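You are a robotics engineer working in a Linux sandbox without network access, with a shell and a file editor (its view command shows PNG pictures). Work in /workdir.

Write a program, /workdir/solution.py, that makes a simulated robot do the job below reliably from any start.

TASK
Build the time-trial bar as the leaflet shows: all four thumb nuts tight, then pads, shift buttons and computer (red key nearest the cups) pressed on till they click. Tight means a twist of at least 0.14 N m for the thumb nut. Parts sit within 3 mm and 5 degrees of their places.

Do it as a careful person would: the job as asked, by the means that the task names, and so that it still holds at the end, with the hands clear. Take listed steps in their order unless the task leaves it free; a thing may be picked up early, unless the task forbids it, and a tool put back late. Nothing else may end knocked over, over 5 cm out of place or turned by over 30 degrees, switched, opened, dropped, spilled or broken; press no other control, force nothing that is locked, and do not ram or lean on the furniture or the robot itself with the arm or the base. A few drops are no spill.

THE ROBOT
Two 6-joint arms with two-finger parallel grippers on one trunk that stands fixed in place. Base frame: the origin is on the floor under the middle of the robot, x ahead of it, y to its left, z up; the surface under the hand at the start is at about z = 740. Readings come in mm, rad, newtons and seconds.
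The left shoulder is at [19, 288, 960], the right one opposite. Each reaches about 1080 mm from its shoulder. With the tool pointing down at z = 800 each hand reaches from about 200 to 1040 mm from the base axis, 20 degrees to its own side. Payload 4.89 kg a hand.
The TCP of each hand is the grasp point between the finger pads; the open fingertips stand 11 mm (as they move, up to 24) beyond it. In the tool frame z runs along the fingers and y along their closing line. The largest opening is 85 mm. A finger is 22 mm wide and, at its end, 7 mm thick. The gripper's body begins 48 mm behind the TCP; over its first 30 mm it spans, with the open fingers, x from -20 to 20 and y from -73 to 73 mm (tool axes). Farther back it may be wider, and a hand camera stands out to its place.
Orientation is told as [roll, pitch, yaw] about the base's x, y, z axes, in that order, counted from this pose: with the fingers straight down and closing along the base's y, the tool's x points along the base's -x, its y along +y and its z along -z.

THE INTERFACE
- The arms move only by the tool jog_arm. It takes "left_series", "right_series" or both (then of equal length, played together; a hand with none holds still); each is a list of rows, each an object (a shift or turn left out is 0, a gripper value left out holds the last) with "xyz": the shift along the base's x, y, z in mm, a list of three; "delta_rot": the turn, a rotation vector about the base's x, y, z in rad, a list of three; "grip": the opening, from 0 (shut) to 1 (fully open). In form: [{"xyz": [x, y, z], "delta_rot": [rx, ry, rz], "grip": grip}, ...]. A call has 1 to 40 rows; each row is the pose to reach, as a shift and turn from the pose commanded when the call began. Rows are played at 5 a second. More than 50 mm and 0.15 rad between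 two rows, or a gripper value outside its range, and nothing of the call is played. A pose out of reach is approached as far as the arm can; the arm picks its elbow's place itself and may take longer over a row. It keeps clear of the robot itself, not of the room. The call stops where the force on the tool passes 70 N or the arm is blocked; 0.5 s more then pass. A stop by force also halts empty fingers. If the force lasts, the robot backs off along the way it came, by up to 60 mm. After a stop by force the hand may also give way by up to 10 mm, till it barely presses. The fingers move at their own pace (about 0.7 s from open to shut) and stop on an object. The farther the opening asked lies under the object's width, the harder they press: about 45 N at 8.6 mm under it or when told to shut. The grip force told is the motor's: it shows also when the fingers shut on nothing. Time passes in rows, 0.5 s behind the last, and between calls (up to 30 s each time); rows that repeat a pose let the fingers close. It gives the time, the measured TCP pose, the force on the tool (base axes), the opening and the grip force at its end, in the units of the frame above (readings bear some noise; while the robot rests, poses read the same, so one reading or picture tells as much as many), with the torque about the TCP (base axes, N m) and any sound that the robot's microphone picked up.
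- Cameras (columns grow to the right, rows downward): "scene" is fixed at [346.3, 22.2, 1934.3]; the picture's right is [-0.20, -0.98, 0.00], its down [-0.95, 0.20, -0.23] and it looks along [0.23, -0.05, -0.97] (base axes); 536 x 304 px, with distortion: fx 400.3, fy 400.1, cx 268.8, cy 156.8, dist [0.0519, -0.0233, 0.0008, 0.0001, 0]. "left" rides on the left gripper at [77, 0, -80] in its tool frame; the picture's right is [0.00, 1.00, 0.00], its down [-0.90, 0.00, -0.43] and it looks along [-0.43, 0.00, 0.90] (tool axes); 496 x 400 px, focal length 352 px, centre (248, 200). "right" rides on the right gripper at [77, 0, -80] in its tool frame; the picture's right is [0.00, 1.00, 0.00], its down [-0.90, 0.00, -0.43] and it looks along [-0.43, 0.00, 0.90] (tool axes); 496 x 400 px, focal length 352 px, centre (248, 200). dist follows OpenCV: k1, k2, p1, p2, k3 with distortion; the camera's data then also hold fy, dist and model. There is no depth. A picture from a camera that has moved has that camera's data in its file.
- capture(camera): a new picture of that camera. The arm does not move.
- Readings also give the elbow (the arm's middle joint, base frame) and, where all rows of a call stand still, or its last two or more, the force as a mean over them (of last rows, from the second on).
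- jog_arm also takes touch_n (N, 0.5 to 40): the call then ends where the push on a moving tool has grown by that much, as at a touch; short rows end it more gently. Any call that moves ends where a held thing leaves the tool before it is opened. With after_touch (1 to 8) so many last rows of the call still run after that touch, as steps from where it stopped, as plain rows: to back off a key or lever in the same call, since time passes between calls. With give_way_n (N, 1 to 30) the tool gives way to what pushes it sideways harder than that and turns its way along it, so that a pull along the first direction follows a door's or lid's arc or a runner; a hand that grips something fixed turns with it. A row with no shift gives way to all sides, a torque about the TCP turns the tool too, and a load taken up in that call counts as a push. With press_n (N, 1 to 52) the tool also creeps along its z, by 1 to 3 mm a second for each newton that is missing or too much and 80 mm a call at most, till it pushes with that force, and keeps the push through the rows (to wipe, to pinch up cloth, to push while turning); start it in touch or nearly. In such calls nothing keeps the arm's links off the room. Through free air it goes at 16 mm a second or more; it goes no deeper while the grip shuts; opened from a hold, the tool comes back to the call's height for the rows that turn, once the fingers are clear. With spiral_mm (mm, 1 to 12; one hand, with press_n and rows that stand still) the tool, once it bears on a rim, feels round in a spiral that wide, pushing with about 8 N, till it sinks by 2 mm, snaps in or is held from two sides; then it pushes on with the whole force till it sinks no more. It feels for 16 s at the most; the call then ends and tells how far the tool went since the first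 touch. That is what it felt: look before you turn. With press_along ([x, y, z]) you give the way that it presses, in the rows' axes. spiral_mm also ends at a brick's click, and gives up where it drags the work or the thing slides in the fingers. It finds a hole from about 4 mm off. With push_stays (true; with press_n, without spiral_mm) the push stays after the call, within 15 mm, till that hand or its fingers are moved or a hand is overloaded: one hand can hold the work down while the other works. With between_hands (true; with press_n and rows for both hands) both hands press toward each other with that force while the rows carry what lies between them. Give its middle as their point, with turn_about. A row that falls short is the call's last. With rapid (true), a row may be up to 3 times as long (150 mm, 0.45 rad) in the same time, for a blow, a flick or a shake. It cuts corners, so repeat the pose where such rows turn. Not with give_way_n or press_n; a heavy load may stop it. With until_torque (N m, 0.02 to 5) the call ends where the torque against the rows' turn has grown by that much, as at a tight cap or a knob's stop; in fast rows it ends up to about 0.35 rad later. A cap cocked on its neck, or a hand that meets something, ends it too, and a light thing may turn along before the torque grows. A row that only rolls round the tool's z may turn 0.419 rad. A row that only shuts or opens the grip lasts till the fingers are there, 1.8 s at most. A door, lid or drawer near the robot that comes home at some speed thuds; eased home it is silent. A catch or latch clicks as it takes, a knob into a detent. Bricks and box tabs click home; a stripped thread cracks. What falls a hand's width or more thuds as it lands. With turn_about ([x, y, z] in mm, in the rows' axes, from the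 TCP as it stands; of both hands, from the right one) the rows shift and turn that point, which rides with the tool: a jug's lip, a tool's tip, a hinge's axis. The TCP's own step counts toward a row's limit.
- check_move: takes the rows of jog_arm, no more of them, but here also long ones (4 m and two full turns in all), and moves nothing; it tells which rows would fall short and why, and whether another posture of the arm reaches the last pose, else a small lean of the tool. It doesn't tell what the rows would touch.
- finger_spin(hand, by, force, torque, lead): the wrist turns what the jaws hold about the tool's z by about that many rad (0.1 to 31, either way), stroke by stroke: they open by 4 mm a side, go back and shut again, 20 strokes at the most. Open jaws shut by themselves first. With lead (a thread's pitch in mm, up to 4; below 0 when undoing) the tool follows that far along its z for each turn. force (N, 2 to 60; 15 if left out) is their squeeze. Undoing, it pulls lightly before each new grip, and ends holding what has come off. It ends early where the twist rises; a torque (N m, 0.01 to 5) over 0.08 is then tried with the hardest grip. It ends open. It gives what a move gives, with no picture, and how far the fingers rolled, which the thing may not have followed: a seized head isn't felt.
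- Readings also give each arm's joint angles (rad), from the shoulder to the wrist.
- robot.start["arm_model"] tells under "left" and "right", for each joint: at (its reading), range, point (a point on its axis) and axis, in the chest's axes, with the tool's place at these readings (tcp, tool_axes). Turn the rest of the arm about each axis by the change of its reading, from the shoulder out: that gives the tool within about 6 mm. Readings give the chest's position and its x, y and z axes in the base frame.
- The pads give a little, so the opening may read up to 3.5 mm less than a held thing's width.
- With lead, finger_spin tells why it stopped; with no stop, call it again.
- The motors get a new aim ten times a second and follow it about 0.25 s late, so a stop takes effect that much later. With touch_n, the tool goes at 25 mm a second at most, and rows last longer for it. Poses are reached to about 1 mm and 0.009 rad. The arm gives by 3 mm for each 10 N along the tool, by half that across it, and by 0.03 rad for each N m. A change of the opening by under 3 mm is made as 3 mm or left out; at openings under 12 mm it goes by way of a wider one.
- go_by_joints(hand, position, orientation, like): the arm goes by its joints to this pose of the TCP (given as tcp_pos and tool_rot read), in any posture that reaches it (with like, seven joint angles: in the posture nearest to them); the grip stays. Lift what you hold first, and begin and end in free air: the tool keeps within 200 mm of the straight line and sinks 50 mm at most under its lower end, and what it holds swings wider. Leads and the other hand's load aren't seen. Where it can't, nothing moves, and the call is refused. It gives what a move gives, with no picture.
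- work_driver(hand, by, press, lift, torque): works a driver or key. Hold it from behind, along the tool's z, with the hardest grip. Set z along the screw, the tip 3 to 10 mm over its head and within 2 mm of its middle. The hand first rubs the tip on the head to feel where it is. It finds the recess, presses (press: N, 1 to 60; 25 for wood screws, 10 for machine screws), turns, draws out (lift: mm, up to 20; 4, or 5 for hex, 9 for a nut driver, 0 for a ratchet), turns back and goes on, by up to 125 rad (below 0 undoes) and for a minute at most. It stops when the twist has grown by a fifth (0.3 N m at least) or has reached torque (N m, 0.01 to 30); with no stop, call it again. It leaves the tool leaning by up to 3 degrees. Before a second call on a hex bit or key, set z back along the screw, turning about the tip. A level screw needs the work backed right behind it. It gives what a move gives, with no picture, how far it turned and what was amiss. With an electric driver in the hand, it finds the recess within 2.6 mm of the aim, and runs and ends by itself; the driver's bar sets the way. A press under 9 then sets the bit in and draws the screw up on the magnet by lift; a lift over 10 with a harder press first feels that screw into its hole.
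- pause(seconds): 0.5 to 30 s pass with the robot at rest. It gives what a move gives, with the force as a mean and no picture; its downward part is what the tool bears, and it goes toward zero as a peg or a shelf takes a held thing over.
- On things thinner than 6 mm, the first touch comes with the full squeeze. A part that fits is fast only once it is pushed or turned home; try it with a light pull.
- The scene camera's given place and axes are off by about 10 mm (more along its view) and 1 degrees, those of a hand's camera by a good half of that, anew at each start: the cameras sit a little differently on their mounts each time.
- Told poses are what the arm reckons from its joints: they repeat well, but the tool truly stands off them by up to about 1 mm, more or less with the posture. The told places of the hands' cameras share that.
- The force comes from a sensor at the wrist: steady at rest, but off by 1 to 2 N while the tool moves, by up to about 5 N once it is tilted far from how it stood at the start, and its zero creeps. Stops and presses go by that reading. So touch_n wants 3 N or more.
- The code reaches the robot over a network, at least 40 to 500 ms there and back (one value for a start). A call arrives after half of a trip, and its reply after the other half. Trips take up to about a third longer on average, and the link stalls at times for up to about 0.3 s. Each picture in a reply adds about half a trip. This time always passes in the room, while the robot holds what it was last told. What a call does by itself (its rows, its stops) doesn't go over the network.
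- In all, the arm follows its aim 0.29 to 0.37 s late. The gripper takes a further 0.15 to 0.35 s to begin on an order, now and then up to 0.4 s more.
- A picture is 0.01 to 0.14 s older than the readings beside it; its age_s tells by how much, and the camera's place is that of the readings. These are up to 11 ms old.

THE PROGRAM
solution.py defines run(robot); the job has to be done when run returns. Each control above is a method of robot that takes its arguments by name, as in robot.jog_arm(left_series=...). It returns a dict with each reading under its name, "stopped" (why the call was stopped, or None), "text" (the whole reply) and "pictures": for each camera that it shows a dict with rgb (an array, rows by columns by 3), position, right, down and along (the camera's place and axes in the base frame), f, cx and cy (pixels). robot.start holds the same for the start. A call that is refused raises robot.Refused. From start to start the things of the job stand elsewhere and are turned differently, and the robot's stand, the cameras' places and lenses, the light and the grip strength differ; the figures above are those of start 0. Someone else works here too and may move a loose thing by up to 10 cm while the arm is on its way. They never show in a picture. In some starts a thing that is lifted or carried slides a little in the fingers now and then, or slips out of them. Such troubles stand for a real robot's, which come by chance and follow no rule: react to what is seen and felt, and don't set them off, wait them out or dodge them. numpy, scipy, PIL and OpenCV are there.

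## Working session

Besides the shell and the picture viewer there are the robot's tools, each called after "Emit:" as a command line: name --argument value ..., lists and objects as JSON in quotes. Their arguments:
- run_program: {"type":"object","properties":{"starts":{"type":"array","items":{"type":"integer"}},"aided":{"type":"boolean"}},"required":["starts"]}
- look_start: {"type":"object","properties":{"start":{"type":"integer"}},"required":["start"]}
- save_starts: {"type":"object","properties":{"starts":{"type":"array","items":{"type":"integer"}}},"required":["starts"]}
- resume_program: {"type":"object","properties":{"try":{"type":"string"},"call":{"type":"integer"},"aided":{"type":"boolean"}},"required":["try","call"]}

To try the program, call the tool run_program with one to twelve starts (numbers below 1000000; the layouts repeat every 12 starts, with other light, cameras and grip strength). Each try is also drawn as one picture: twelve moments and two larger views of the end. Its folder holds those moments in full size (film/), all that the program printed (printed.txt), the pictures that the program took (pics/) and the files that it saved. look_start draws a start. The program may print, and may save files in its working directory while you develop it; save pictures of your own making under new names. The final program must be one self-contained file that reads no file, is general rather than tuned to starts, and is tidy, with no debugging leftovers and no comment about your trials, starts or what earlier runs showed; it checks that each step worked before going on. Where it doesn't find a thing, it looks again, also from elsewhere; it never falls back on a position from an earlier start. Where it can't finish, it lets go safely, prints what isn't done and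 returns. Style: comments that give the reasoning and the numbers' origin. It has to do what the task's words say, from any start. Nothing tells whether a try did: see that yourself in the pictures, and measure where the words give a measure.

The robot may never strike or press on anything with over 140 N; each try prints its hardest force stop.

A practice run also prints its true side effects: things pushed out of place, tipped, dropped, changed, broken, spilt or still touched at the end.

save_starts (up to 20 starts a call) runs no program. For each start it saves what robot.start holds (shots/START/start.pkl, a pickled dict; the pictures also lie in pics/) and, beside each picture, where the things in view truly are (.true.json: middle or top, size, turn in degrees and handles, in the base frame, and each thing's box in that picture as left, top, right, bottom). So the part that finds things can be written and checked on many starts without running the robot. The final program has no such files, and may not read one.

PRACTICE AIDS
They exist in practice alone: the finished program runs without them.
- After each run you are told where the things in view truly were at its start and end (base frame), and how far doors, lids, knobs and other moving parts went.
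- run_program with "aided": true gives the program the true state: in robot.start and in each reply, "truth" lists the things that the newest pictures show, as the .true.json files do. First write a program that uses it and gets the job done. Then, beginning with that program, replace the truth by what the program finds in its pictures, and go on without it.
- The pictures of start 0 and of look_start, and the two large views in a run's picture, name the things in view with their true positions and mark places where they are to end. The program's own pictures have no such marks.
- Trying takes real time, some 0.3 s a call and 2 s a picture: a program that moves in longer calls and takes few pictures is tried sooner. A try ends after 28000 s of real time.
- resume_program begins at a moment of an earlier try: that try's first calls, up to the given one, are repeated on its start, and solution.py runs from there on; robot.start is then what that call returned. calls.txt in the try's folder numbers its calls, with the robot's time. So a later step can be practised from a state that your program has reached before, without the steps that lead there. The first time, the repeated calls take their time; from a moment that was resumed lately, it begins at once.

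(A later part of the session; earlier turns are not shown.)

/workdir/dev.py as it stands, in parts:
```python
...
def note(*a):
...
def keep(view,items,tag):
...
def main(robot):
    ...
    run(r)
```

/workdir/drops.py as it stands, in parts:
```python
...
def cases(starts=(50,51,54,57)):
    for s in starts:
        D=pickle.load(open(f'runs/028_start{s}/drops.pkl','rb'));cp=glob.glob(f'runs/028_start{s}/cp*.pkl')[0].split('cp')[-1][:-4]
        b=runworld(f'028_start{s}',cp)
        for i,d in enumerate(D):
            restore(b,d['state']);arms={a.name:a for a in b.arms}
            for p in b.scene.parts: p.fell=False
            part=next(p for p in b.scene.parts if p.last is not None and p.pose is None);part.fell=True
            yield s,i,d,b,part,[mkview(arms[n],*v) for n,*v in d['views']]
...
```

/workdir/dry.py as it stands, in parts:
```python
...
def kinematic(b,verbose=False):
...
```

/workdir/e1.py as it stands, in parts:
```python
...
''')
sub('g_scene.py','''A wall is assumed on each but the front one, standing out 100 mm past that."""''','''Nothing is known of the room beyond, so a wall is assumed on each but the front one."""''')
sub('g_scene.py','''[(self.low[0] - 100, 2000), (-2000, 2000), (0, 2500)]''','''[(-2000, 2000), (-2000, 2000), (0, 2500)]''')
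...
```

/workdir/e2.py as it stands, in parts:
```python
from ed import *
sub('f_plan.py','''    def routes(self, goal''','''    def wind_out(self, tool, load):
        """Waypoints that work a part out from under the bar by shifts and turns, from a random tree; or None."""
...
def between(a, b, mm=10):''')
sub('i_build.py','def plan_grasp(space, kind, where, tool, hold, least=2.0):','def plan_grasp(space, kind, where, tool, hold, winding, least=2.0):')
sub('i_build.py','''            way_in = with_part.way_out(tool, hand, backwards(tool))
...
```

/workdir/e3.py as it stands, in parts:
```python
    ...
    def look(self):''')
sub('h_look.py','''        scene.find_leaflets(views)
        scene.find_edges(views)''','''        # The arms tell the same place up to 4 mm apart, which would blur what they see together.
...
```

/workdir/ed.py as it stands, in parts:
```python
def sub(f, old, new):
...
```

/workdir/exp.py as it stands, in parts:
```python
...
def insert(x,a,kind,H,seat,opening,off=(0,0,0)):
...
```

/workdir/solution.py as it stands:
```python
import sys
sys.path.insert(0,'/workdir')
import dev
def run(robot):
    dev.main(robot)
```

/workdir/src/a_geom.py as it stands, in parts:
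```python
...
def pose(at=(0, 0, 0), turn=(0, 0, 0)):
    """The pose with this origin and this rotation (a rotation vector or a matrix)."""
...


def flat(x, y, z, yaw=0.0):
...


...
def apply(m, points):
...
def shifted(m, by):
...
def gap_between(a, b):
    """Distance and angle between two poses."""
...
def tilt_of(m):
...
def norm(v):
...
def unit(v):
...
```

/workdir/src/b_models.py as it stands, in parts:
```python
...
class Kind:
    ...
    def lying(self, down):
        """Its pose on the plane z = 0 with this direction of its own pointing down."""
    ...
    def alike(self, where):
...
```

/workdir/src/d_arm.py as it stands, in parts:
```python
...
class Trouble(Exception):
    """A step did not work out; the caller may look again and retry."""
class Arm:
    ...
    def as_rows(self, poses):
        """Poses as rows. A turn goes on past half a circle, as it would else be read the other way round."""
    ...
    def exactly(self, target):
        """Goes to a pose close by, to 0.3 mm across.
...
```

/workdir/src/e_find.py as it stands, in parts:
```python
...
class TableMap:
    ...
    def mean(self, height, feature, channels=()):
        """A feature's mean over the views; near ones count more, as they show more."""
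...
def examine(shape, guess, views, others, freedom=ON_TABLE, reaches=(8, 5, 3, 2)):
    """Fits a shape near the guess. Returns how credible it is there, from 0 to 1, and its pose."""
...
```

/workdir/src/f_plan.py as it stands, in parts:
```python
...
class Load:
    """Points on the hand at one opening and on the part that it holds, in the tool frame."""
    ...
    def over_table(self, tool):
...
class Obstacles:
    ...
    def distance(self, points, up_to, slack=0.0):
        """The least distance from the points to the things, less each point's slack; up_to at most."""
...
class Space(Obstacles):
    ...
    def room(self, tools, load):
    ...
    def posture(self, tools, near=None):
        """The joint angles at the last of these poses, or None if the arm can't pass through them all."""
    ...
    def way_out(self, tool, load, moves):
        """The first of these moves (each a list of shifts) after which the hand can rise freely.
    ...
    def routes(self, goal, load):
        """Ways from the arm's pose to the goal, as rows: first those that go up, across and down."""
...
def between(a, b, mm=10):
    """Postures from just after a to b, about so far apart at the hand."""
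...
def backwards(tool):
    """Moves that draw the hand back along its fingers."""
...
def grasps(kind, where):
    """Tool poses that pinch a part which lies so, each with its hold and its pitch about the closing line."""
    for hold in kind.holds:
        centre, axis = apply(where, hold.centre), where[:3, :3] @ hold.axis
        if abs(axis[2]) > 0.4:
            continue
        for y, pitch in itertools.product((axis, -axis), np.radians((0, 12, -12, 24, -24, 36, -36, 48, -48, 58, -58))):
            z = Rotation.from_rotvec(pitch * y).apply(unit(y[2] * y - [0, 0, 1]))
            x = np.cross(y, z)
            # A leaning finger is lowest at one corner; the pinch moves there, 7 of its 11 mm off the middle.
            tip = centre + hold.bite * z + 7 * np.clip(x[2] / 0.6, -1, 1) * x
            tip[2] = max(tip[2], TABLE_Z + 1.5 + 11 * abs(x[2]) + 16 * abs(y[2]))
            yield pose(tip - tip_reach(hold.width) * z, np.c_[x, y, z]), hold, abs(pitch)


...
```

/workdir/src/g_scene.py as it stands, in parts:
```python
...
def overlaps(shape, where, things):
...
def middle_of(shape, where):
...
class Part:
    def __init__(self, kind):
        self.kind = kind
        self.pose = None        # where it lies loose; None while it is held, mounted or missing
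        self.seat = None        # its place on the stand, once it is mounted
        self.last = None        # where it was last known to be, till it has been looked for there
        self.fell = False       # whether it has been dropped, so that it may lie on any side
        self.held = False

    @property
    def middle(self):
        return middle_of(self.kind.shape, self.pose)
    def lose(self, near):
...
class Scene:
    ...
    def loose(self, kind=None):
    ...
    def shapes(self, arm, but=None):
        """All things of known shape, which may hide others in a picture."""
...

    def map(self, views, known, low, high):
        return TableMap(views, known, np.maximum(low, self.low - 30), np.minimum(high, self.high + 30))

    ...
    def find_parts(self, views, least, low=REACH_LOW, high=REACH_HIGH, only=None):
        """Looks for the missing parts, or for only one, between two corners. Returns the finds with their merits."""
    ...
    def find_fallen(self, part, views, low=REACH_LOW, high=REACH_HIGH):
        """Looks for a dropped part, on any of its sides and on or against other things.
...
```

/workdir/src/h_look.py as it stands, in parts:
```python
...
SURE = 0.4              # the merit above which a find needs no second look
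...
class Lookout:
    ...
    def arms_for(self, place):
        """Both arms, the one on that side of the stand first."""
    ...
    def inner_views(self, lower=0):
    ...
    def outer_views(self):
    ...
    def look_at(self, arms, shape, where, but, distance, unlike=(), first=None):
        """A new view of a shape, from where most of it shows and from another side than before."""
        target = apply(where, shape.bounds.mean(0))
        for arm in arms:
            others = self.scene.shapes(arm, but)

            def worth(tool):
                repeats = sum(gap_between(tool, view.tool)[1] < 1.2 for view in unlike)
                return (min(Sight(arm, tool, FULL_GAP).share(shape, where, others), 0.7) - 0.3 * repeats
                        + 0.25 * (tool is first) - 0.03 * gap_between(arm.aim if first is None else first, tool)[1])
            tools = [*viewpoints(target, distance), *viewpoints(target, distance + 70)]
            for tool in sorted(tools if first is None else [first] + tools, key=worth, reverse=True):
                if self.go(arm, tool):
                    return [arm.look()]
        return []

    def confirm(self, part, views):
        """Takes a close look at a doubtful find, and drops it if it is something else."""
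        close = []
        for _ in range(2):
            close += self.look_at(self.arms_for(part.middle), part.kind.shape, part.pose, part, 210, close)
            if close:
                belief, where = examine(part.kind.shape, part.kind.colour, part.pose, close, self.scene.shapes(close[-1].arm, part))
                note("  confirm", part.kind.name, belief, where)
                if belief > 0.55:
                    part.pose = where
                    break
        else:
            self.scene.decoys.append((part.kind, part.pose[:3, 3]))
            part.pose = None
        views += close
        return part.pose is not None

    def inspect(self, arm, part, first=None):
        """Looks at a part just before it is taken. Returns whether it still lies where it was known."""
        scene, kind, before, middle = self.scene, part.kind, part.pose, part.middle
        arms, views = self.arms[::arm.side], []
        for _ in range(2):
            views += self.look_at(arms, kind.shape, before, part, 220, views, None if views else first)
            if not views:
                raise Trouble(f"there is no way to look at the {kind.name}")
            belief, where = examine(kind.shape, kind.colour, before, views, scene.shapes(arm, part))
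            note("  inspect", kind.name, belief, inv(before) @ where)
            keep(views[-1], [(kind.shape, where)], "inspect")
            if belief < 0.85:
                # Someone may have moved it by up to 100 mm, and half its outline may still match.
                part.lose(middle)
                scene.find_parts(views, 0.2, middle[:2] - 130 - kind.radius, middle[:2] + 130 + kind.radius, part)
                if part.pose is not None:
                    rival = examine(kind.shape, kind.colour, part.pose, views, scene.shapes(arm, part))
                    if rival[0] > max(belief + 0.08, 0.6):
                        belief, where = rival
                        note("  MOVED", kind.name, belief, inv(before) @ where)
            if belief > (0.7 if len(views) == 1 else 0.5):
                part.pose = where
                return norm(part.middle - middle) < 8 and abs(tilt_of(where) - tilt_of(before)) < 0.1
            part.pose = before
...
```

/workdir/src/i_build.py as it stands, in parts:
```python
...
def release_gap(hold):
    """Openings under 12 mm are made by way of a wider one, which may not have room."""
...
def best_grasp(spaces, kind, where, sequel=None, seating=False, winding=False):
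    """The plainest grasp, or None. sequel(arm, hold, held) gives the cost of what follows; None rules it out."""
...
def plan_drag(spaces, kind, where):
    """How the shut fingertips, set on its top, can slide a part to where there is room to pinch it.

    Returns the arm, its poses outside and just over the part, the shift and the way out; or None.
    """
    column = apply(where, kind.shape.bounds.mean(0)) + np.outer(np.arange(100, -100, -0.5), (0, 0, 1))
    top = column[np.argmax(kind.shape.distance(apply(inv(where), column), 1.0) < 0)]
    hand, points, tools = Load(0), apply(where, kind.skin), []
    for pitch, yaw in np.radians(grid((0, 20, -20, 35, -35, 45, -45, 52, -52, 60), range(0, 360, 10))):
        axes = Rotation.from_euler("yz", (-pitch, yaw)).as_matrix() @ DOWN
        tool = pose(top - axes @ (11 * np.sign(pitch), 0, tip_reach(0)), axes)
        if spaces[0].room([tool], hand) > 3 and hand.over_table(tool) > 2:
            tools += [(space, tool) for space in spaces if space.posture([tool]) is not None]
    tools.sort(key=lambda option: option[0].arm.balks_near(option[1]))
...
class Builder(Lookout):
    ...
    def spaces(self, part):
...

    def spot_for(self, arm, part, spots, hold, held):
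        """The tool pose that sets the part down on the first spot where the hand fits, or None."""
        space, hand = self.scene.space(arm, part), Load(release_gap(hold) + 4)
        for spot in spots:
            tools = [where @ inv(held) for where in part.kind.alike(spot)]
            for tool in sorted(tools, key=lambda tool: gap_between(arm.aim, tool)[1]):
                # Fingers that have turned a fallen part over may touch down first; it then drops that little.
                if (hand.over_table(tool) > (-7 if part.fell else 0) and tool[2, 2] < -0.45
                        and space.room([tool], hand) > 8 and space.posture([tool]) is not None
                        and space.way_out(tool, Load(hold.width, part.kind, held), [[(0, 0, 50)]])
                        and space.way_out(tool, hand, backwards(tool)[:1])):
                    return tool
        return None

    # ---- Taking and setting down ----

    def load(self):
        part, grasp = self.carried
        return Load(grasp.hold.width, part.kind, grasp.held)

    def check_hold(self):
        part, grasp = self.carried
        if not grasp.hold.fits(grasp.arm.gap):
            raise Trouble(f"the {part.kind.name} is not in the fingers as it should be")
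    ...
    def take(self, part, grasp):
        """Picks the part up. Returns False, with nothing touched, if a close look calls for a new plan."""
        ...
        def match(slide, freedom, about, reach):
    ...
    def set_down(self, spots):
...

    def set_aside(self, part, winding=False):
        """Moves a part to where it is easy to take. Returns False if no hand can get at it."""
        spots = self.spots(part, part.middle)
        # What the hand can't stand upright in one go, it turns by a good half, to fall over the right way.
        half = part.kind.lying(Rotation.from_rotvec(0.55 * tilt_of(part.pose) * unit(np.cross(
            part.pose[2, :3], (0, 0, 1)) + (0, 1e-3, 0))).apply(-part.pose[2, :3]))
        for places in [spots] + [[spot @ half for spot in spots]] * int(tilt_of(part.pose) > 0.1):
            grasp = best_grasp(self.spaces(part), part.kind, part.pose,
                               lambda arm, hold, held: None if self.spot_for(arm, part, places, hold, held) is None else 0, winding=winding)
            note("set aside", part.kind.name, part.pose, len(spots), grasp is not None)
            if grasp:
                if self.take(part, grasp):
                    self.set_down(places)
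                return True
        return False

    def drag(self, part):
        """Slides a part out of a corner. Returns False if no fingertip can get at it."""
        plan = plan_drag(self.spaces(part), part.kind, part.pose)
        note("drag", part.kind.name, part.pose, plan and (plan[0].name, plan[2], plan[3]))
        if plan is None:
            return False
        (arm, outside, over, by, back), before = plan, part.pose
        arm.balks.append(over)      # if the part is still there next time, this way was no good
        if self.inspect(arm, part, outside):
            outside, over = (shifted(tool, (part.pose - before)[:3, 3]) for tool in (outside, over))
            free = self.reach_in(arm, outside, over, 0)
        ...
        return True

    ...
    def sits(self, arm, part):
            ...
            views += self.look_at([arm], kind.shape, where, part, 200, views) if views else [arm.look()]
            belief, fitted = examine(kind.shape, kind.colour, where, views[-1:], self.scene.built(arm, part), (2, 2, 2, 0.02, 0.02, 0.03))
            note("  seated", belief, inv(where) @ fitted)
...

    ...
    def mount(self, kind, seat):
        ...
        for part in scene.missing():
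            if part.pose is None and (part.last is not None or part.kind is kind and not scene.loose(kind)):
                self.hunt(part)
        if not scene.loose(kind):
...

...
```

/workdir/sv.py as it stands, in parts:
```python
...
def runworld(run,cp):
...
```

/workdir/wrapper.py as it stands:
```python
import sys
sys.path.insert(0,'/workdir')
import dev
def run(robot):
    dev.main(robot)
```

View /workdir/v/a.png

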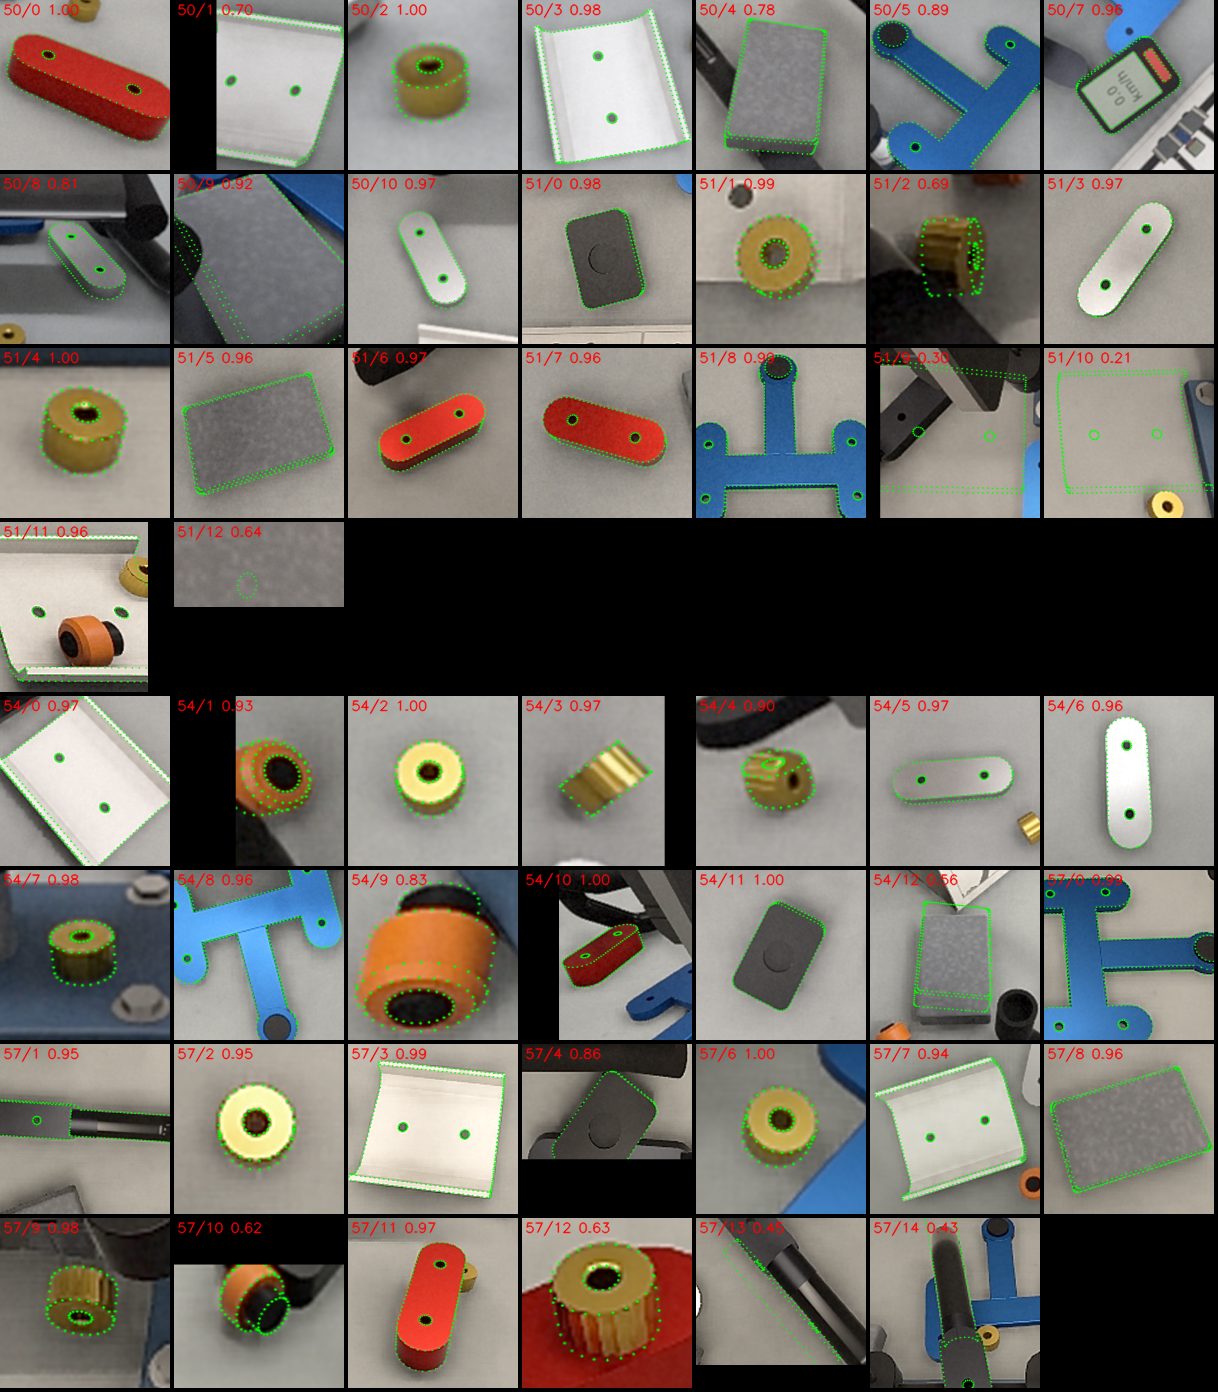

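```bash
cd /workdir && python - <<'E'
from ed import *
f='g_scene.py'
sub(f,'''        self.held = False

''','''        self.held = False
        self.searches = 0       # how often the whole table has been searched for it

''')
sub(f,'''    def map(self, views''','''    def match(self, part, views):
        """How credible a loose part is near its pose in these views, and where exactly."""
        # Each fit starts from the table again, or its small errors in height would add up.
        height = apply(part.pose, part.kind.shape.corners)[:, 2].min() - TABLE_Z
        guess = shifted(part.pose, (0, 0, -height)) if height < 3 else part.pose
        return examine(part.kind.shape, guess, views, self.shapes(views[-1].arm, part))

    def map(self, views''')
f='h_look.py'
between(f,'    def confirm(',None,'''    def confirm(self, part, views):
        """Takes a close look at a doubtful find, and drops it if it is something else."""
        close, belief, middle, reach = [], 0, part.middle, part.kind.radius + 40
        for look in range(2):
            close += self.look_at(self.arms_for(middle), part.kind.shape, part.pose, part, 210, close)
            if close and not part.fell:
                belief, where = self.scene.match(part, close)
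            elif close and look:
                # It takes two sides to tell how a fallen part lies.
                belief, where = self.scene.find_fallen(part, close, middle[:2] - reach, middle[:2] + reach)
            if belief > 0.55:
                note("  confirm", part.kind.name, belief, where)
                keep(close[-1], [(part.kind.shape, where)], "confirm")
                part.pose = where
                break
        else:
            note("  confirm NOT", part.kind.name, belief, middle)
            self.scene.decoys.append((part.kind, middle))
            part.pose = None
        views += close
        return part.pose is not None

    def inspect(self, arm, part, first=None):
        """Looks at a part just before it is taken. Returns whether it still lies where it was known."""
        scene, kind, before, middle = self.scene, part.kind, part.pose, part.middle
        arms, views = self.arms[::arm.side], []
        for _ in range(2):
            views += self.look_at(arms, kind.shape, before, part, 220, views, None if views else first)
            if not views:
                raise Trouble(f"there is no way to look at the {kind.name}")
            belief, where = scene.match(part, views)
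            note("  inspect", kind.name, belief, inv(before) @ where)
            keep(views[-1], [(kind.shape, where)], "inspect")
            if belief < 0.85:
                # Someone may have moved it by up to 100 mm, and half its outline may still match.
                part.lose(middle)
                scene.find_parts(views, 0.2, middle[:2] - 130 - kind.radius, middle[:2] + 130 + kind.radius, part)
                rival = (0, None) if part.pose is None else scene.match(part, views)
                if rival[0] > max(belief + 0.08, 0.6):
                    belief, where = rival
                    note("  MOVED", kind.name, belief, inv(before) @ where)
            if belief > (0.7 if len(views) == 1 else 0.5):
                part.pose = where
                return norm(part.middle - middle) < 8 and abs(tilt_of(where) - tilt_of(before)) < 0.1
            part.pose = before
        part.lose(middle)
        return False

    def hunt(self, part):
        """Looks for a missing part: round where it was last, then all over the table."""
        scene, views = self.scene, []

        def find(*corners):
            merits = scene.find_parts(views, 0.15, *corners) if views else {}
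            if views and part.fell:
                belief, where = scene.find_fallen(part, views, *corners)
                note("  fallen", part.kind.name, belief, where)
                if belief > 0.4:
                    part.pose, merits[part] = where, 0
            for found, merit in merits.items():
                if merit > SURE or self.confirm(found, views):
                    # Till now it may have been kept clear of as something unknown.
                    scene.clutter = [each for each in scene.clutter if not overlaps(found.kind.shape, found.pose, [each])]
            return part.pose is not None

        if part.last is not None:
            last, part.last = part.last, None
            for _ in range(2):
                for _ in range(2):
                    views += self.look_at(self.arms_for(last), part.kind.shape, pose(last), None, 340, views)
                if find(last[:2] - 300, last[:2] + 300):
                    return
        part.searches += 1
        views += self.inner_views() + self.outer_views()
        if find():
            return
        # What lies under the bar shows only from low down.
        stand = self.arms[0].stand
        for y in (-110, 110):
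            place, low = apply(stand, (0, y, 0)), []
            for _ in range(3):
                low += self.look_at(self.arms_for(place), part.kind.shape, pose(place), None, 240, low)
            views += low
        if not find(stand[:2, 3] - 300, stand[:2, 3] + 300):
            # The next search allows for its having been knocked over, or taken for something else.
            part.fell, scene.decoys = True, []
''')
# keep `last` while the local hunt runs, as it tells which of two like parts a find belongs to
sub(f,'''            last, part.last = part.last, None
            for _ in range(2):
                for _ in range(2):
                    views += self.look_at(self.arms_for(last), part.kind.shape, pose(last), None, 340, views)
                if find(last[:2] - 300, last[:2] + 300):
                    return
        part.searches += 1
''','''            for _ in range(2):
                for _ in range(2):
                    views += self.look_at(self.arms_for(part.last), part.kind.shape, pose(part.last), None, 340, views)
                if find(part.last[:2] - 300, part.last[:2] + 300):
                    return
        part.last, part.searches = None, part.searches + 1
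''')
sub(f,'target = apply(where, shape.bounds.mean(0))','target = middle_of(shape, where)')
f='i_build.py'
sub(f,'examine(kind.shape, kind.colour, where, views[-1:]','examine(kind.shape, where, views[-1:]')
sub(f,'column = apply(where, kind.shape.bounds.mean(0)) +','column = middle_of(kind.shape, where) +')
sub(f,'''            if part.pose is None and (part.last is not None or part.kind is kind and not scene.loose(kind)):
''','''            needed = part.kind is kind and not scene.loose(kind) and part.searches < 3
            if part.pose is None and (part.last is not None or needed):
''')
between(f,'    def spot_for(','    # ---- Taking','''    def spot_for(self, arm, part, spots, hold, held):
        """The tool pose that sets the part down on the first spot where the hand fits, or None.

        A fallen part that the hand can't stand upright is turned as far as it goes, and left to topple.
        """
        kind, space = part.kind, self.scene.space(arm, part)
        hand, load = Load(release_gap(hold) + 4), Load(hold.width, kind, held)
        # How far, and about which of its own axes, the part's underside is turned from the fingers' direction.
        askew, axis = np.arccos(np.clip(-held[2, 2], -1, 1)), unit(np.cross((0, 0, -1), held[2, :3]))
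        for tilt in np.unique(np.maximum(askew - np.radians((60, 48, 36, 24)), 0))[:None if part.fell else 1]:
            rest = kind.lying(Rotation.from_rotvec(tilt * axis).apply((0, 0, -1)))
            for spot in spots:
                tools = [where @ rest @ inv(held) for where in kind.alike(spot)]
                for tool in sorted(tools, key=lambda tool: gap_between(arm.aim, tool)[1]):
                    # Fingers that have turned a fallen part over may touch down first; it then drops that little.
                    if (hand.over_table(tool) > (-7 if part.fell else 0) and space.posture([tool]) is not None
                            and min(space.room([tool], hand), space.room([tool], load)) > 8
                            and space.way_out(tool, load, [[(0, 0, 50)]])
                            and space.way_out(tool, hand, backwards(tool)[:1])):
                        return tool
        return None

''')
between(f,'    def set_aside(','    def drag(','''    def set_aside(self, part, winding=False):
        """Moves a part to where it is easy to take. Returns False if no hand can get at it."""
        spots = self.spots(part, part.middle)

        def tilt_left(arm, hold, held):
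            tool = self.spot_for(arm, part, spots, hold, held)
            return None if tool is None else 15 * tilt_of(tool @ held)

        grasp = best_grasp(self.spaces(part), part.kind, part.pose, tilt_left, winding=winding)
        note("set aside", part.kind.name, part.pose, len(spots), grasp is not None)
        if grasp and self.take(part, grasp):
            self.set_down(spots)
        return grasp is not None

''')
sub('f_plan.py','if abs(axis[2]) > 0.4:','if abs(axis[2]) > 0.72:')
E
sed -i 's/part=next(p for p in b.scene.parts if p.last is not None and p.pose is None)/part=next(p for p in b.scene.parts if p.last is not None and p.pose is None and p.kind.name==d["kind"])/' drops.py
cat > t65.py <<'E'
# plan the righting of every tumbled rest at a few places
from sv import *
import dev,sys,dry
b=dry.kinematic(runworld(*dry.WORLDS[int(sys.argv[1])]));S=b.arms[0].stand;rng=np.random.default_rng(int(sys.argv[1]))
for kind in KINDS:
    part=b.scene.loose(kind)[0];home=part.pose
    for rest in kind.rests[1:]:
        out=[]
        for trial in range(3):
            while True:
                T=flat(*apply(S,(rng.uniform(-200,200),rng.uniform(-350,350),0))[:2],740,rng.uniform(0,7))@rest
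                if b.scene.space(b.arms[0],part).distance(apply(T,kind.skin),20)>15: break
            part.pose=T;part.fell=True;t0=time.time();spots=b.spots(part,part.middle);res={}
            def tl(arm,hold,held):
                tool=b.spot_for(arm,part,spots,hold,held)
                return None if tool is None else 15*tilt_of(tool@held)
            g=best_grasp(b.spaces(part),kind,T,tl)
            out.append(f'{deg(tl(g.arm,g.hold,g.held)/15):.0f}(w{g.hold.width:.0f} {time.time()-t0:.0f}s)' if g else f'none({time.time()-t0:.0f}s)')
        print(kind.name,int(deg(tilt_of(rest))),rest[2,:3].round(1),*out,flush=True)
    part.pose=home;part.fell=False
E
export OMP_NUM_THREADS=1 OPENBLAS_NUM_THREADS=1; timeout 560 python t65.py 0 > o1.txt 2>&1 & timeout 560 python t65.py 7 > o2.txt 2>&1; wait; cat o1.txt o2.txt
```

```text
red riser 89 [ 0. -1.  0.] none(0s) 30(w20 2s) 30(w20 1s)
silver riser 89 [ 0. -1.  0.] 30(w10 1s) 30(w10 1s) 30(w10 2s)
bridge 178 [ 0.  0. -1.] 64(w24 10s) 74(w24 11s) 64(w24 8s)
extension 90 [-0. -1.  0.] none(1s) 6(w23 2s) none(8s)
extension 90 [-0.  1.  0.] none(2s) 0(w23 2s) 0(w23 2s)
thumb nut 89 [-1.  0.  0.] 30(w20 1s) 54(w20 1s) 54(w20 5s)
pad 89 [ 0. -1.  0.] 30(w20 1s) 30(w20 2s) 30(w20 2s)
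pad 89 [-1.  0.  0.] 18(w54 3s) 0(w54 2s) 0(w54 1s)
shift button 89 [-1.  0.  0.] 30(w23 3s) 42(w23 4s) 6(w23 3s)
shift button 180 [-0.  0. -1.] 72(w23 8s) 96(w23 6s) 72(w23 7s)
computer 89 [ 0. -1.  0.] 30(w18 2s) 30(w18 2s) 30(w18 2s)
computer 89 [-1.  0.  0.] 18(w46 3s) 18(w46 3s) 0(w46 2s)
computer 180 [-0.  0. -1.] 96(w46 2s) 62(w46 2s) 84(w46 2s)
red riser 89 [ 0. -1.  0.] 30(w20 2s) 30(w20 1s) 30(w20 2s)
silver riser 89 [ 0. -1.  0.] 30(w10 2s) 30(w10 2s) 30(w10 2s)
bridge 178 [ 0.  0. -1.] 60(w24 8s) 70(w24 10s) 60(w28 10s)
extension 90 [-0. -1.  0.] 0(w23 2s) 6(w23 4s) 0(w23 6s)
extension 90 [-0.  1.  0.] 0(w23 2s) 0(w23 5s) none(5s)
thumb nut 89 [-1.  0.  0.] 0(w20 2s) 6(w20 3s) 18(w20 2s)
pad 89 [ 0. -1.  0.] 30(w20 2s) 30(w20 2s) none(0s)
pad 89 [-1.  0.  0.] 0(w54 1s) 0(w54 1s) 18(w54 2s)
shift button 89 [-1.  0.  0.] 0(w23 1s) none(5s) 0(w23 1s)
shift button 180 [-0.  0. -1.] 84(w23 6s) 74(w23 8s) 72(w23 10s)
computer 89 [ 0. -1.  0.] 30(w18 3s) 30(w18 3s) 30(w18 2s)
computer 89 [-1.  0.  0.] 0(w46 2s) 0(w46 2s) 6(w46 3s)
computer 180 [-0.  0. -1.] none(1s) 62(w46 6s) 62(w46 5s)
```

```bash
cd /workdir && cat > exp_inj.py <<'E'
import sys; sys.path.insert(0,'/workdir')
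from dev import *
import dev
P={'thumb nut':.6,'shift button':.8,'computer':1,'pad':.7}
def run(robot):
    rng=np.random.default_rng(int(abs(robot.start['left_tcp_pos'][0]*100)));done=set();plain=Builder.carry
    def carry(b,goal):
        part,g=b.carried;arm=g.arm
        if part not in done:
            done.add(part)
            if rng.random()<P.get(part.kind.name,.3):
                rows=next(b.scene.space(arm).routes(goal,b.load()),None)
                if rows and len(rows)>5:
                    k=int(rng.integers(1,len(rows)-3));R=arm.as_rows(rows[:k+4]);R[k]['grip']=min(1,(g.hold.width+12)/85);arm.jog(R)
                    note('INJECT',part.kind.name,k,len(rows));raise Trouble('injected drop')
        return plain(b,goal)
    Builder.carry=carry
    dev.main(robot)
E
cp exp_inj.py solution.py
```

```text
(no output)
```

Emit:
run_program --starts '[72,73,77,80]'

```text
start 72: the program ran to its end; ended at 2273 s after 1131 calls; force stops 0; side effects: none; picture: runs/034_start72/film.png
truly, at the start (base frame, mm): tall red riser middle [627.0, 342.0, 750.0], turned 52.0 degrees; tall red riser middle [789.0, -478.0, 750.0], turned -94.0 degrees; short silver riser middle [861.0, 399.0, 745.0], turned 152.0 degrees; short silver riser middle [846.0, -350.0, 745.0], turned 50.0 degrees; blue bridge middle [798.0, -31.0, 746.0], turned -88.0 degrees; bar extension middle [720.0, 163.0, 782.0], turned 53.0 degrees; bar extension middle [692.0, -248.0, 782.0], turned -102.0 degrees; white arm cup middle [595.0, 485.0, 750.0], turned 14.0 degrees; white arm cup middle [626.0, -377.0, 750.0], turned -92.0 degrees; thumb nut middle [522.0, 166.0, 746.0], turned -84.0 degrees; thumb nut middle [582.0, -69.0, 746.0], turned 121.0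 degrees; grey arm pad middle [751.0, 327.0, 750.0], turned -74.0 degrees; orange shift button middle [534.0, 20.0, 752.0], turned -177.0 degrees; thumb nut middle [544.0, -397.0, 746.0], turned -96.0 degrees; thumb nut middle [495.0, -53.0, 746.0], turned 158.0 degrees; grey arm pad middle [434.0, -249.0, 750.0], turned -122.0 degrees
truly, at the end (base frame, mm): tall red riser middle [650.0, -90.0, 830.0], turned -90.0 degrees; short silver riser middle [650.0, -90.0, 845.0], turned 90.0 degrees; blue bridge middle [683.0, -35.0, 856.0], turned -90.0 degrees; bar extension middle [714.0, 20.0, 900.0], turned -90.0 degrees; bar extension middle [713.0, -90.0, 900.0], turned -90.0 degrees; white arm cup middle [651.0, -90.0, 880.0], turned 90.0 degrees; white arm cup middle [650.0, 20.0, 880.0], turned -90.0 degrees; grey arm pad middle [650.0, 20.0, 884.0], turned -90.0 degrees; orange shift button middle [534.0, 20.0, 752.0], turned -177.0 degrees; thumb nut middle [672.0, -90.0, 880.0], turned 2.0 degrees; thumb nut middle [628.0, -90.0, 880.0], turned -147.0 degrees; grey arm pad middle [653.0, -91.0, 896.0], turned 90.0 degrees; orange shift button middle [739.0, -414.0, 752.0], turned 67.0 degrees; bike computer middle [731.0, -355.0, 749.0], turned -82.0 degrees
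Trying again: injected drop.
Trying again: injected drop.
Trying again: injected drop.
Trying again: the fingers didn't shut on the cup.
Trying again: injected drop.
Trying again: injected drop.
Trying again: the thumb nut has slid in the fingers.
Trying again: injected drop.
Trying again: injected drop.
Trying again: injected drop.
Trying again: the pad doesn't go home on its seat.
Trying again: the pad doesn't go home on its seat.
Trying again: the pad has slid too far in the fingers.
Trying again: there is no free spot for the pad.
Trying again: there is no free spot for the pad.
Trying again: there is no free spot for the pad.
Trying again: there is no free spot for the pad.
Trying again: there is no free spot for the pad.
Trying again: there is no free spot for the pad.
Trying again: there is no free spot for the pad.
Trying again: there is no free spot for the pad.
Trying again: there is no free spot for the pad.
Trying again: there is no free spot for the pad.
Trying again: there is no free spot for the pad.
Given up: the pad could not be mounted.
Given up: there is no free spot for the pad.
Not mounted: pad, shift button, shift button, computer.

start 73: the program ran to its end; ended at 3592 s after 1707 calls; force stops 0; side effects: none; picture: runs/034_start73/film.png
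truly, at the start (base frame, mm): tall red riser middle [868.0, 203.0, 750.0], turned 23.0 degrees; tall red riser middle [512.0, -399.0, 750.0], turned 0.0 degrees; short silver riser middle [640.0, 410.0, 745.0], turned 17.0 degrees; short silver riser middle [846.0, -598.0, 745.0], turned 1.0 degrees; blue bridge middle [798.0, -35.0, 746.0], turned -90.0 degrees; bar extension middle [649.0, 245.0, 782.0], turned -79.0 degrees; bar extension middle [545.0, -273.0, 782.0], turned -93.0 degrees; white arm cup middle [528.0, 375.0, 750.0], turned 33.0 degrees; white arm cup middle [668.0, -387.0, 750.0], turned 120.0 degrees; thumb nut middle [501.0, 106.0, 746.0], turned 19.0 degrees; grey arm pad middle [810.0, 372.0, 750.0], turned -89.0 degrees; orange shift button middle [788.0, 80.0, 752.0], turned 34.0 degrees; thumb nut middle [568.0, 178.0, 746.0], turned -154.0 degrees; thumb nut middle [567.0, -95.0, 746.0], turned 108.0 degrees; grey arm pad middle [388.0, -80.0, 750.0], turned -123.0 degrees; orange shift button middle [454.0, -206.0, 752.0], turned -155.0 degrees
truly, at the end (base frame, mm): tall red riser middle [650.0, 19.0, 830.0], turned 90.0 degrees; tall red riser middle [650.0, -90.0, 830.0], turned 90.0 degrees; short silver riser middle [651.0, 20.0, 845.0], turned 89.0 degrees; short silver riser middle [650.0, -90.0, 845.0], turned 90.0 degrees; blue bridge middle [683.0, -36.0, 856.0], turned -90.0 degrees; bar extension middle [714.0, 19.0, 900.0], turned -91.0 degrees; bar extension middle [714.0, -90.0, 900.0], turned -90.0 degrees; white arm cup middle [650.0, 19.0, 880.0], turned 90.0 degrees; white arm cup middle [650.0, -91.0, 880.0], turned 90.0 degrees; grey arm pad middle [650.0, 19.0, 884.0], turned -90.0 degrees; orange shift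 button middle [764.0, 185.0, 752.0], turned -46.0 degrees; grey arm pad middle [650.0, -91.0, 884.0], turned -90.0 degrees; orange shift button middle [822.0, 18.0, 949.0], turned -146.0 degrees; bike computer middle [861.0, -371.0, 749.0], turned 160.0 degrees
Trying again: injected drop.
Trying again: injected drop.
Trying again: injected drop.
Trying again: injected drop.
Trying again: injected drop.
Trying again: injected drop.
Trying again: injected drop.
Trying again: there is no way for the left hand.
Trying again: the left hand met something on its way in.
Trying again: injected drop.
Trying again: injected drop.
Trying again: no hand can get at the thumb nut.
Trying again: injected drop.
Trying again: injected drop.
Trying again: injected drop.
Trying again: injected drop.
Trying again: injected drop.
Trying again: no shift button is to be found.
Trying again: no shift button is to be found.
Trying again: no shift button is to be found.
Trying again: no shift button is to be found.
Trying again: no shift button is to be found.
Trying again: no shift button is to be found.
Trying again: no shift button is to be found.
Trying again: no shift button is to be found.
Trying again: no shift button is to be found.
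Trying again: no shift button is to be found.
Trying again: no shift button is to be found.
Trying again: no shift button is to be found.
Trying again: no shift button is to be found.
Trying again: no shift button is to be found.
Given up: the shift button could not be mounted.
Not mounted: shift button, computer.

start 77: the program ran to its end; ended at 3054 s after 1458 calls; force stops 0; side effects: none; picture: runs/034_start77/film.png
truly, at the start (base frame, mm): tall red riser middle [867.0, 447.0, 750.0], turned -139.0 degrees; tall red riser middle [536.0, -319.0, 750.0], turned -150.0 degrees; short silver riser middle [835.0, 93.0, 745.0], turned -12.0 degrees; short silver riser middle [1031.0, -415.0, 745.0], turned -21.0 degrees; blue bridge middle [880.0, -83.0, 746.0], turned 95.0 degrees; bar extension middle [650.0, 156.0, 782.0], turned 97.0 degrees; bar extension middle [819.0, -276.0, 782.0], turned -77.0 degrees; white arm cup middle [615.0, 287.0, 750.0], turned 69.0 degrees; white arm cup middle [582.0, -145.0, 750.0], turned 116.0 degrees; thumb nut middle [796.0, 318.0, 746.0], turned -84.0 degrees; thumb nut middle [652.0, 63.0, 746.0], turned -91.0 degrees; grey arm pad middle [897.0, 239.0, 750.0], turned 161.0 degrees; orange shift button middle [1083.0, 238.0, 752.0], turned -133.0 degrees; thumb nut middle [679.0, -3.0, 746.0], turned 92.0 degrees; thumb nut middle [664.0, -336.0, 746.0], turned -5.0 degrees; grey arm pad middle [812.0, -419.0, 750.0], turned -67.0 degrees
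truly, at the end (base frame, mm): 
Trying again: injected drop.
Trying again: injected drop.
Trying again: injected drop.
Trying again: injected drop.
Trying again: injected drop.
Trying again: the pad has slid too far in the fingers.
Trying again: the pad has slid too far in the fingers.
Trying again: the pad has slid too far in the fingers.
Trying again: the pad has slid too far in the fingers.
Trying again: the pad doesn't go home on its seat.
Trying again: the pad has slid too far in the fingers.
Trying again: the pad has slid too far in the fingers.
Trying again: the pad has slid too far in the fingers.
Trying again: the pad has slid too far in the fingers.
Trying again: the pad has slid too far in the fingers.
Trying again: the pad has slid too far in the fingers.
Trying again: the pad has slid too far in the fingers.
Trying again: the pad has slid too far in the fingers.
Trying again: the pad has slid too far in the fingers.
Given up: the pad could not be mounted.
Not mounted: pad, shift button, shift button, computer.

start 80: the program ran to its end; ended at 728 s after 409 calls; force stops 0; side effects: none; picture: runs/034_start80/film.png
truly, at the start (base frame, mm): tall red riser middle [727.0, 175.0, 750.0], turned -54.0 degrees; tall red riser middle [667.0, -229.0, 750.0], turned 167.0 degrees; short silver riser middle [619.0, 238.0, 745.0], turned -92.0 degrees; short silver riser middle [856.0, -475.0, 745.0], turned -106.0 degrees; blue bridge middle [732.0, -22.0, 746.0], turned -87.0 degrees; bar extension middle [583.0, 447.0, 782.0], turned -105.0 degrees; bar extension middle [675.0, -340.0, 782.0], turned -83.0 degrees; white arm cup middle [423.0, 180.0, 750.0], turned 6.0 degrees; white arm cup middle [394.0, -389.0,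 750.0], turned 78.0 degrees; thumb nut middle [647.0, 147.0, 746.0], turned -169.0 degrees; thumb nut middle [508.0, -210.0, 746.0], turned 94.0 degrees; grey arm pad middle [804.0, 359.0, 750.0], turned 157.0 degrees; orange shift button middle [677.0, 308.0, 752.0], turned -49.0 degrees; thumb nut middle [560.0, 21.0, 746.0], turned -20.0 degrees; thumb nut middle [398.0, -279.0, 746.0], turned -25.0 degrees; grey arm pad middle [660.0, -423.0, 750.0], turned -92.0 degrees
truly, at the end (base frame, mm): tall red riser middle [600.0, -30.0, 830.0], turned -90.0 degrees; tall red riser middle [626.0, -229.0, 750.0], turned 173.0 degrees; short silver riser middle [856.0, -475.0, 745.0], turned -106.0 degrees; blue bridge middle [732.0, -22.0, 746.0], turned -87.0 degrees; bar extension middle [583.0, 447.0, 782.0], turned -105.0 degrees; bar extension middle [544.0, -382.0, 782.0], turned -180.0 degrees; white arm cup middle [423.0, 180.0, 750.0], turned 6.0 degrees; white arm cup middle [394.0, -389.0, 750.0], turned 78.0 degrees; thumb nut middle [508.0, -210.0, 746.0], turned 94.0 degrees; thumb nut middle [560.0, 21.0, 746.0], turned -20.0 degrees; thumb nut middle [398.0, -279.0, 746.0], turned -25.0 degrees; grey arm pad middle [660.0, -423.0, 750.0], turned -92.0 degrees; orange shift button middle [513.0, 21.0, 752.0], turned 52.0 degrees; bike computer middle [726.0, -497.0, 749.0], turned 102.0 degrees
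Given up: the red riser could not be mounted.
Not mounted: red riser, silver riser, silver riser, bridge, extension, extension, cup, cup, thumb nut, thumb nut, thumb nut, thumb nut, pad, pad, shift button, shift button, computer.
```

```bash
cd /workdir && cp wrapper.py solution.py; awk '/STEP red/{n++} n>=2' runs/034_start80/log.txt | grep -v -E "rss|line up|lowered|held|seated|gripped" | cut -c1-150 | head -34; echo ======72; awk '/STEP pad/{n++} n>=1' runs/034_start72/log.txt | grep -v -E "rss|line up|detour" | cut -c1-150 | head -75
```

```text
[146 226s] STEP red riser [  0. -55.  80.]
[154 241s]   inspect red riser -0.00 [-7.58  2.53 -0.45] [ 0.   -0.    3.37]
[154 241s]   found red riser 0.52 [ 655.4  -223.27  740.17] [ 0.11  0.01 80.73]
[154 241s]   MOVED red riser 0.79 [-13.11  30.22  -0.28] [0.24 0.05 3.46]
[156 245s] set aside red riser [ 655.37 -223.26  740.17] [ 0.21  0.02 80.73] 8 False
[156 245s] set aside red riser [ 655.37 -223.26  740.17] [ 0.21  0.02 80.73] 8 False
[156 245s] drag red riser [ 655.37 -223.26  740.17] [ 0.21  0.02 80.73] right [ 653.64 -224.29  789.71] [180.  20.  30.] [38.97 22.5  -0.  ]
[159 265s]   inspect red riser 0.05 [ 0.67  1.66 -0.04] [0.01 0.02 2.73]
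[159 265s]   found red riser 0.55 [ 624.65 -229.74  739.56] [ 0.02 -0.05 83.31]
[159 265s]   MOVED red riser 1.00 [-11.32  29.25  -0.69] [-0.18 -0.11  2.55]
[161 268s] set aside red riser [ 624.68 -229.72  739.6 ] [ 0.03 -0.1  83.28] 11 False
[161 268s] set aside red riser [ 624.68 -229.72  739.6 ] [ 0.03 -0.1  83.28] 11 False
[161 268s] drag red riser [ 624.68 -229.72  739.6 ] [ 0.03 -0.1  83.28] None
[161 268s] set aside extension [ 611.33 -347.78  739.86] [-0.02 -0.06  6.91] 14 True
[164 278s]   inspect extension 0.82 [-0.62  0.25  0.52] [ 0.02 -0.08  0.01]
[164 278s]   take extension right hold[172.0, 0.0, 70.0] tilt 0.09 room 7.60 1
[176 297s]   set down [ 600.67 -350.18  741.43] [-0.11  0.34  0.11]
[179 302s] set aside red riser [ 624.68 -229.72  739.6 ] [ 0.03 -0.1  83.28] 8 False
[179 302s] set aside red riser [ 624.68 -229.72  739.6 ] [ 0.03 -0.1  83.28] 8 False
[179 302s] drag red riser [ 624.68 -229.72  739.6 ] [ 0.03 -0.1  83.28] None
[179 302s] set aside extension [ 600.67 -350.18  740.  ] [0.   0.   0.11] 14 True
[183 310s]   inspect extension 0.96 [ 0.73 -0.48  0.59] [-0.01  0.09  0.23]
[183 310s]   take extension right hold[38.0, 0.0, 6.0] tilt 0.09 room 6.79 1
[195 332s]   set down [ 543.09 -318.83  740.53] [ -0.11   0.   -90.13]
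[198 338s] set aside red riser [ 624.68 -229.72  739.6 ] [ 0.03 -0.1  83.28] 8 False
[198 338s] set aside red riser [ 624.68 -229.72  739.6 ] [ 0.03 -0.1  83.28] 8 False
[198 338s] drag red riser [ 624.68 -229.72  739.6 ] [ 0.03 -0.1  83.28] None
[198 338s] set aside extension [ 543.09 -318.83  740.  ] [  0.     0.   -90.13] 14 True
[202 349s]   inspect extension 0.99 [-0.85  0.07 -0.37] [ 0.01 -0.02  0.18]
[202 349s]   take extension right hold[38.0, 0.0, 6.0] tilt 0.03 room 7.62 1
[214 369s]   set down [ 542.78 -318.44  739.69] [  0.     0.06 -89.82]
[217 374s] set aside red riser [ 624.68 -229.72  739.6 ] [ 0.03 -0.1  83.28] 8 False
[217 374s] set aside red riser [ 624.68 -229.72  739.6 ] [ 0.03 -0.1  83.28] 8 False
[217 374s] drag red riser [ 624.68 -229.72  739.6 ] [ 0.03 -0.1  83.28] None
======72
[805 1781s] STEP pad [  0.  55. 134.]
[815 1813s]   inspect pad 0.96 [-0.35  0.2   1.2 ] [ 0.04 -0.03  0.31]
[815 1813s]   take pad left hold[0.0, 0.0, 15.0] tilt 0.03 room 7.53 1
[822 1822s]   gripped 54.00 45.2 [-0.1  0.1  0.3] [ 0.08 -0.68 -0.09] [-0.18 -0.09  0.24]
[826 1828s]   held 0.98 [-0.34  0.1   0.2 ] [-0.26  0.2   0.78]
[832 1833s]   held 0.95 [-0.36  0.4   0.1 ] [-0.82  0.03 -0.01]
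[834 1834s]   held 0.94 [-0.27  0.38 -0.02] [-0.09 -0.19  0.31]
[835 1838s]   lowered 1.79 [-0.9 -0.4  1. ] 
[836 1840s]   press 12 135.38 [-5.8  1.7 13.4] 
[837 1841s]   press 20 135.28 [-4.4  2.1 19.1] 
[838 1843s]   press 28 134.28 [-11.5   5.2  28.4] snap
[838 1843s]   let go [-0.61  0.    0.39] [ 0.42 -0.39  0.23]
[845 1850s]   seated 0.88 [-1.9   0.18  1.35] [ 0.56 -3.47  0.24]
[845 1850s] STEP pad [  0. -55. 134.]
[853 1861s]   inspect pad 0.98 [-0.27  0.14 -0.4 ] [-0.01  0.05  0.03]
[853 1861s]   take pad right hold[0.0, 0.0, 15.0] tilt 0.06 room 7.53 1
[860 1871s]   gripped 54.00 45.2 [-0.5  0.9  1.4] [0.09 0.45 0.17] [ 0.03  0.34 -0.14]
[862 1875s] INJECT pad 5 16
[862 1875s]   TROUBLE injected drop [ 541.24 -169.42  950.03] [-179.89    0.    163.9 ] 66.00 [-1.1  0.8 -0.2]
[863 1877s]   DROPPED pad [-108.35 -134.56  209.7 ] [179.85   0.04 163.93]
[872 1885s]   fallen pad 1.00 [ 526.06 -147.13  740.51] [ -1.     0.65 149.66]
[878 1904s]   confirm pad 0.97 [ 525.78 -146.99  740.62] [ -1.54   0.75 149.62]
[881 1919s]   inspect pad 0.91 [ 0.24 -0.38 -0.01] [0.08 0.06 0.24]
[881 1919s]   take pad right hold[0.0, 0.0, 15.0] tilt 1.45 room 7.53 1
[888 1929s]   gripped 54.00 45.3 [-0.3  0.1  1.2] [ 0.47 -0.23 -0.71] [-0.15  0.18  0.19]
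[892 1934s]   held 1.00 [-0.55  0.16 -0.02] [ 1.04 -0.34  0.4 ]
[898 1939s]   held 0.97 [-0.58  0.2   0.01] [ 0.97 -0.81  0.52]
[902 1943s]   held 0.96 [-0.54  0.13 -0.02] [ 0.93 -0.64  0.54]
[903 1945s]   lowered 12.80 [-1.2  0.7 -0.1] 
[904 1947s]   press 12 146.76 [-1.3  0.4 10.6] 
[905 1949s]   press 20 146.67 [-0.7 -0.6 18.3] 
[906 1950s]   press 28 146.37 [-2.5 -1.4 24.8] 
[907 1952s]   press 36 145.98 [-5.3 -2.7 36.6] 
[908 1954s]   press 44 145.48 [-7.  -2.8 42.9] 
[909 1956s]   press 52 140.18 [-7.3 -3.1 48.1] 
[915 1962s]   held 0.40 [-0.82  1.65 -0.04] [ 0.17 -0.03 -0.45]
[915 1962s]   SLID 0.99 [ 0.1   0.25 -6.45] [ 0.48  1.27 -0.24]
[921 1967s]   held 0.99 [ 0.   -0.05  0.08] [ 0.22 -0.01  0.29]
[927 1973s]   held 0.98 [ 0.14 -0.02 -0.01] [-0.09 -0.13  0.13]
[933 1978s]   held 0.98 [0.02 0.   0.06] [0.25 0.   0.18]
[939 1986s]   lowered 12.94 [-1.6  0.9  0.9] 
[940 1988s]   press 12 146.51 [-6.5 -0.1 14. ] 
[941 1989s]   press 20 146.41 [-2.3  0.4 15.9] 
[942 1991s]   press 28 146.21 [-3.1 -0.9 26.7] 
[943 1993s]   press 36 146.01 [-6.3 -2.  35.2] 
[944 1995s]   press 44 145.81 [-7.4 -2.7 41.7] 
[945 1997s]   press 52 145.42 [-9.8 -3.4 51. ] 
[951 2002s]   held 0.98 [-0.21 -0.02  0.36] [-0.14  0.25 -0.21]
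[957 2008s]   held 0.96 [-0.15 -0.02  0.43] [-0.27  0.18 -0.15]
[958 2010s]   lowered 12.22 [-0.9  0.5  1.1] 
[959 2012s]   press 12 146.06 [-7.  -0.8 14.4] 
[960 2014s]   press 20 146.06 [-5.9 -1.1 20.8] 
[961 2016s]   press 28 145.87 [-4.1 -0.6 27.8] 
[962 2017s]   press 36 145.77 [-6.9 -0.6 35.5] 
[963 2019s]   press 44 145.67 [-8.1 -1.6 43.9] 
[964 2021s]   press 52 139.57 [-7.  -0.2 46.5] 
[969 2027s]   TROUBLE the pad doesn't go home on its seat [648.09 -90.75 921.87] [179.83   0.11 179.89] 54.00 [-1.1  1.2 -0.2]
[976 2038s]   set down [502.13 -80.53 735.43] [  0.04  -0.22 179.99]
[981 2042s]   inspect pad 0.97 [0.45 0.03 0.44] [0.   0.05 0.02]
[981 2042s]   take pad right hold[0.0, 0.0, 15.0] tilt 0.05 room 7.53 1
[988 2052s]   gripped 54.00 45.7 [-0.2  0.   0.3] [-0.24  0.5   0.06] [ 0.34 -0.07 -0.05]
[992 2057s]   held 1.00 [ 0.14 -0.4   0.17] [0.12 0.11 0.01]
[994 2058s]   held 0.97 [ 0.33 -0.14  0.2 ] [-0.28 -0.06  0.42]
[997 2060s]   held 0.97 [ 0.28 -0.15  0.14] [-0.22 -0.01  0.38]
[998 2063s]   lowered 12.48 [-1.6  0.5  1.3] 
[999 2064s]   press 12 146.51 [-2.  -0.3 10.2] 
[1000 2066s]   press 20 146.41 [-7.8 -1.7 21.6] 
[1001 2068s]   press 28 146.31 [-9.4 -2.3 28.2] 
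[1002 2070s]   press 36 146.21 [-9.2 -3.3 35.6] 
[1003 2072s]   press 44 146.31 [-10.9  -4.1  43.4] 
[1004 2074s]   press 52 140.71 [-8.8 -3.8 48.7] 
[1010 2079s]   held 0.57 [-0.45  1.47 -0.1 ] [-0.34 -0.94  0.27]
[1010 2079s]   SLID 0.97 [ 1.38  0.15 -6.91] [-0.34  1.39 -0.46]
[1016 2085s]   held 0.84 [ 0.26 -0.13  0.18] [-0.16 -0.61 -0.23]
[1022 2090s]   held 0.85 [ 0.23 -0.15  0.26] [ 0.09 -0.26 -0.14]
```

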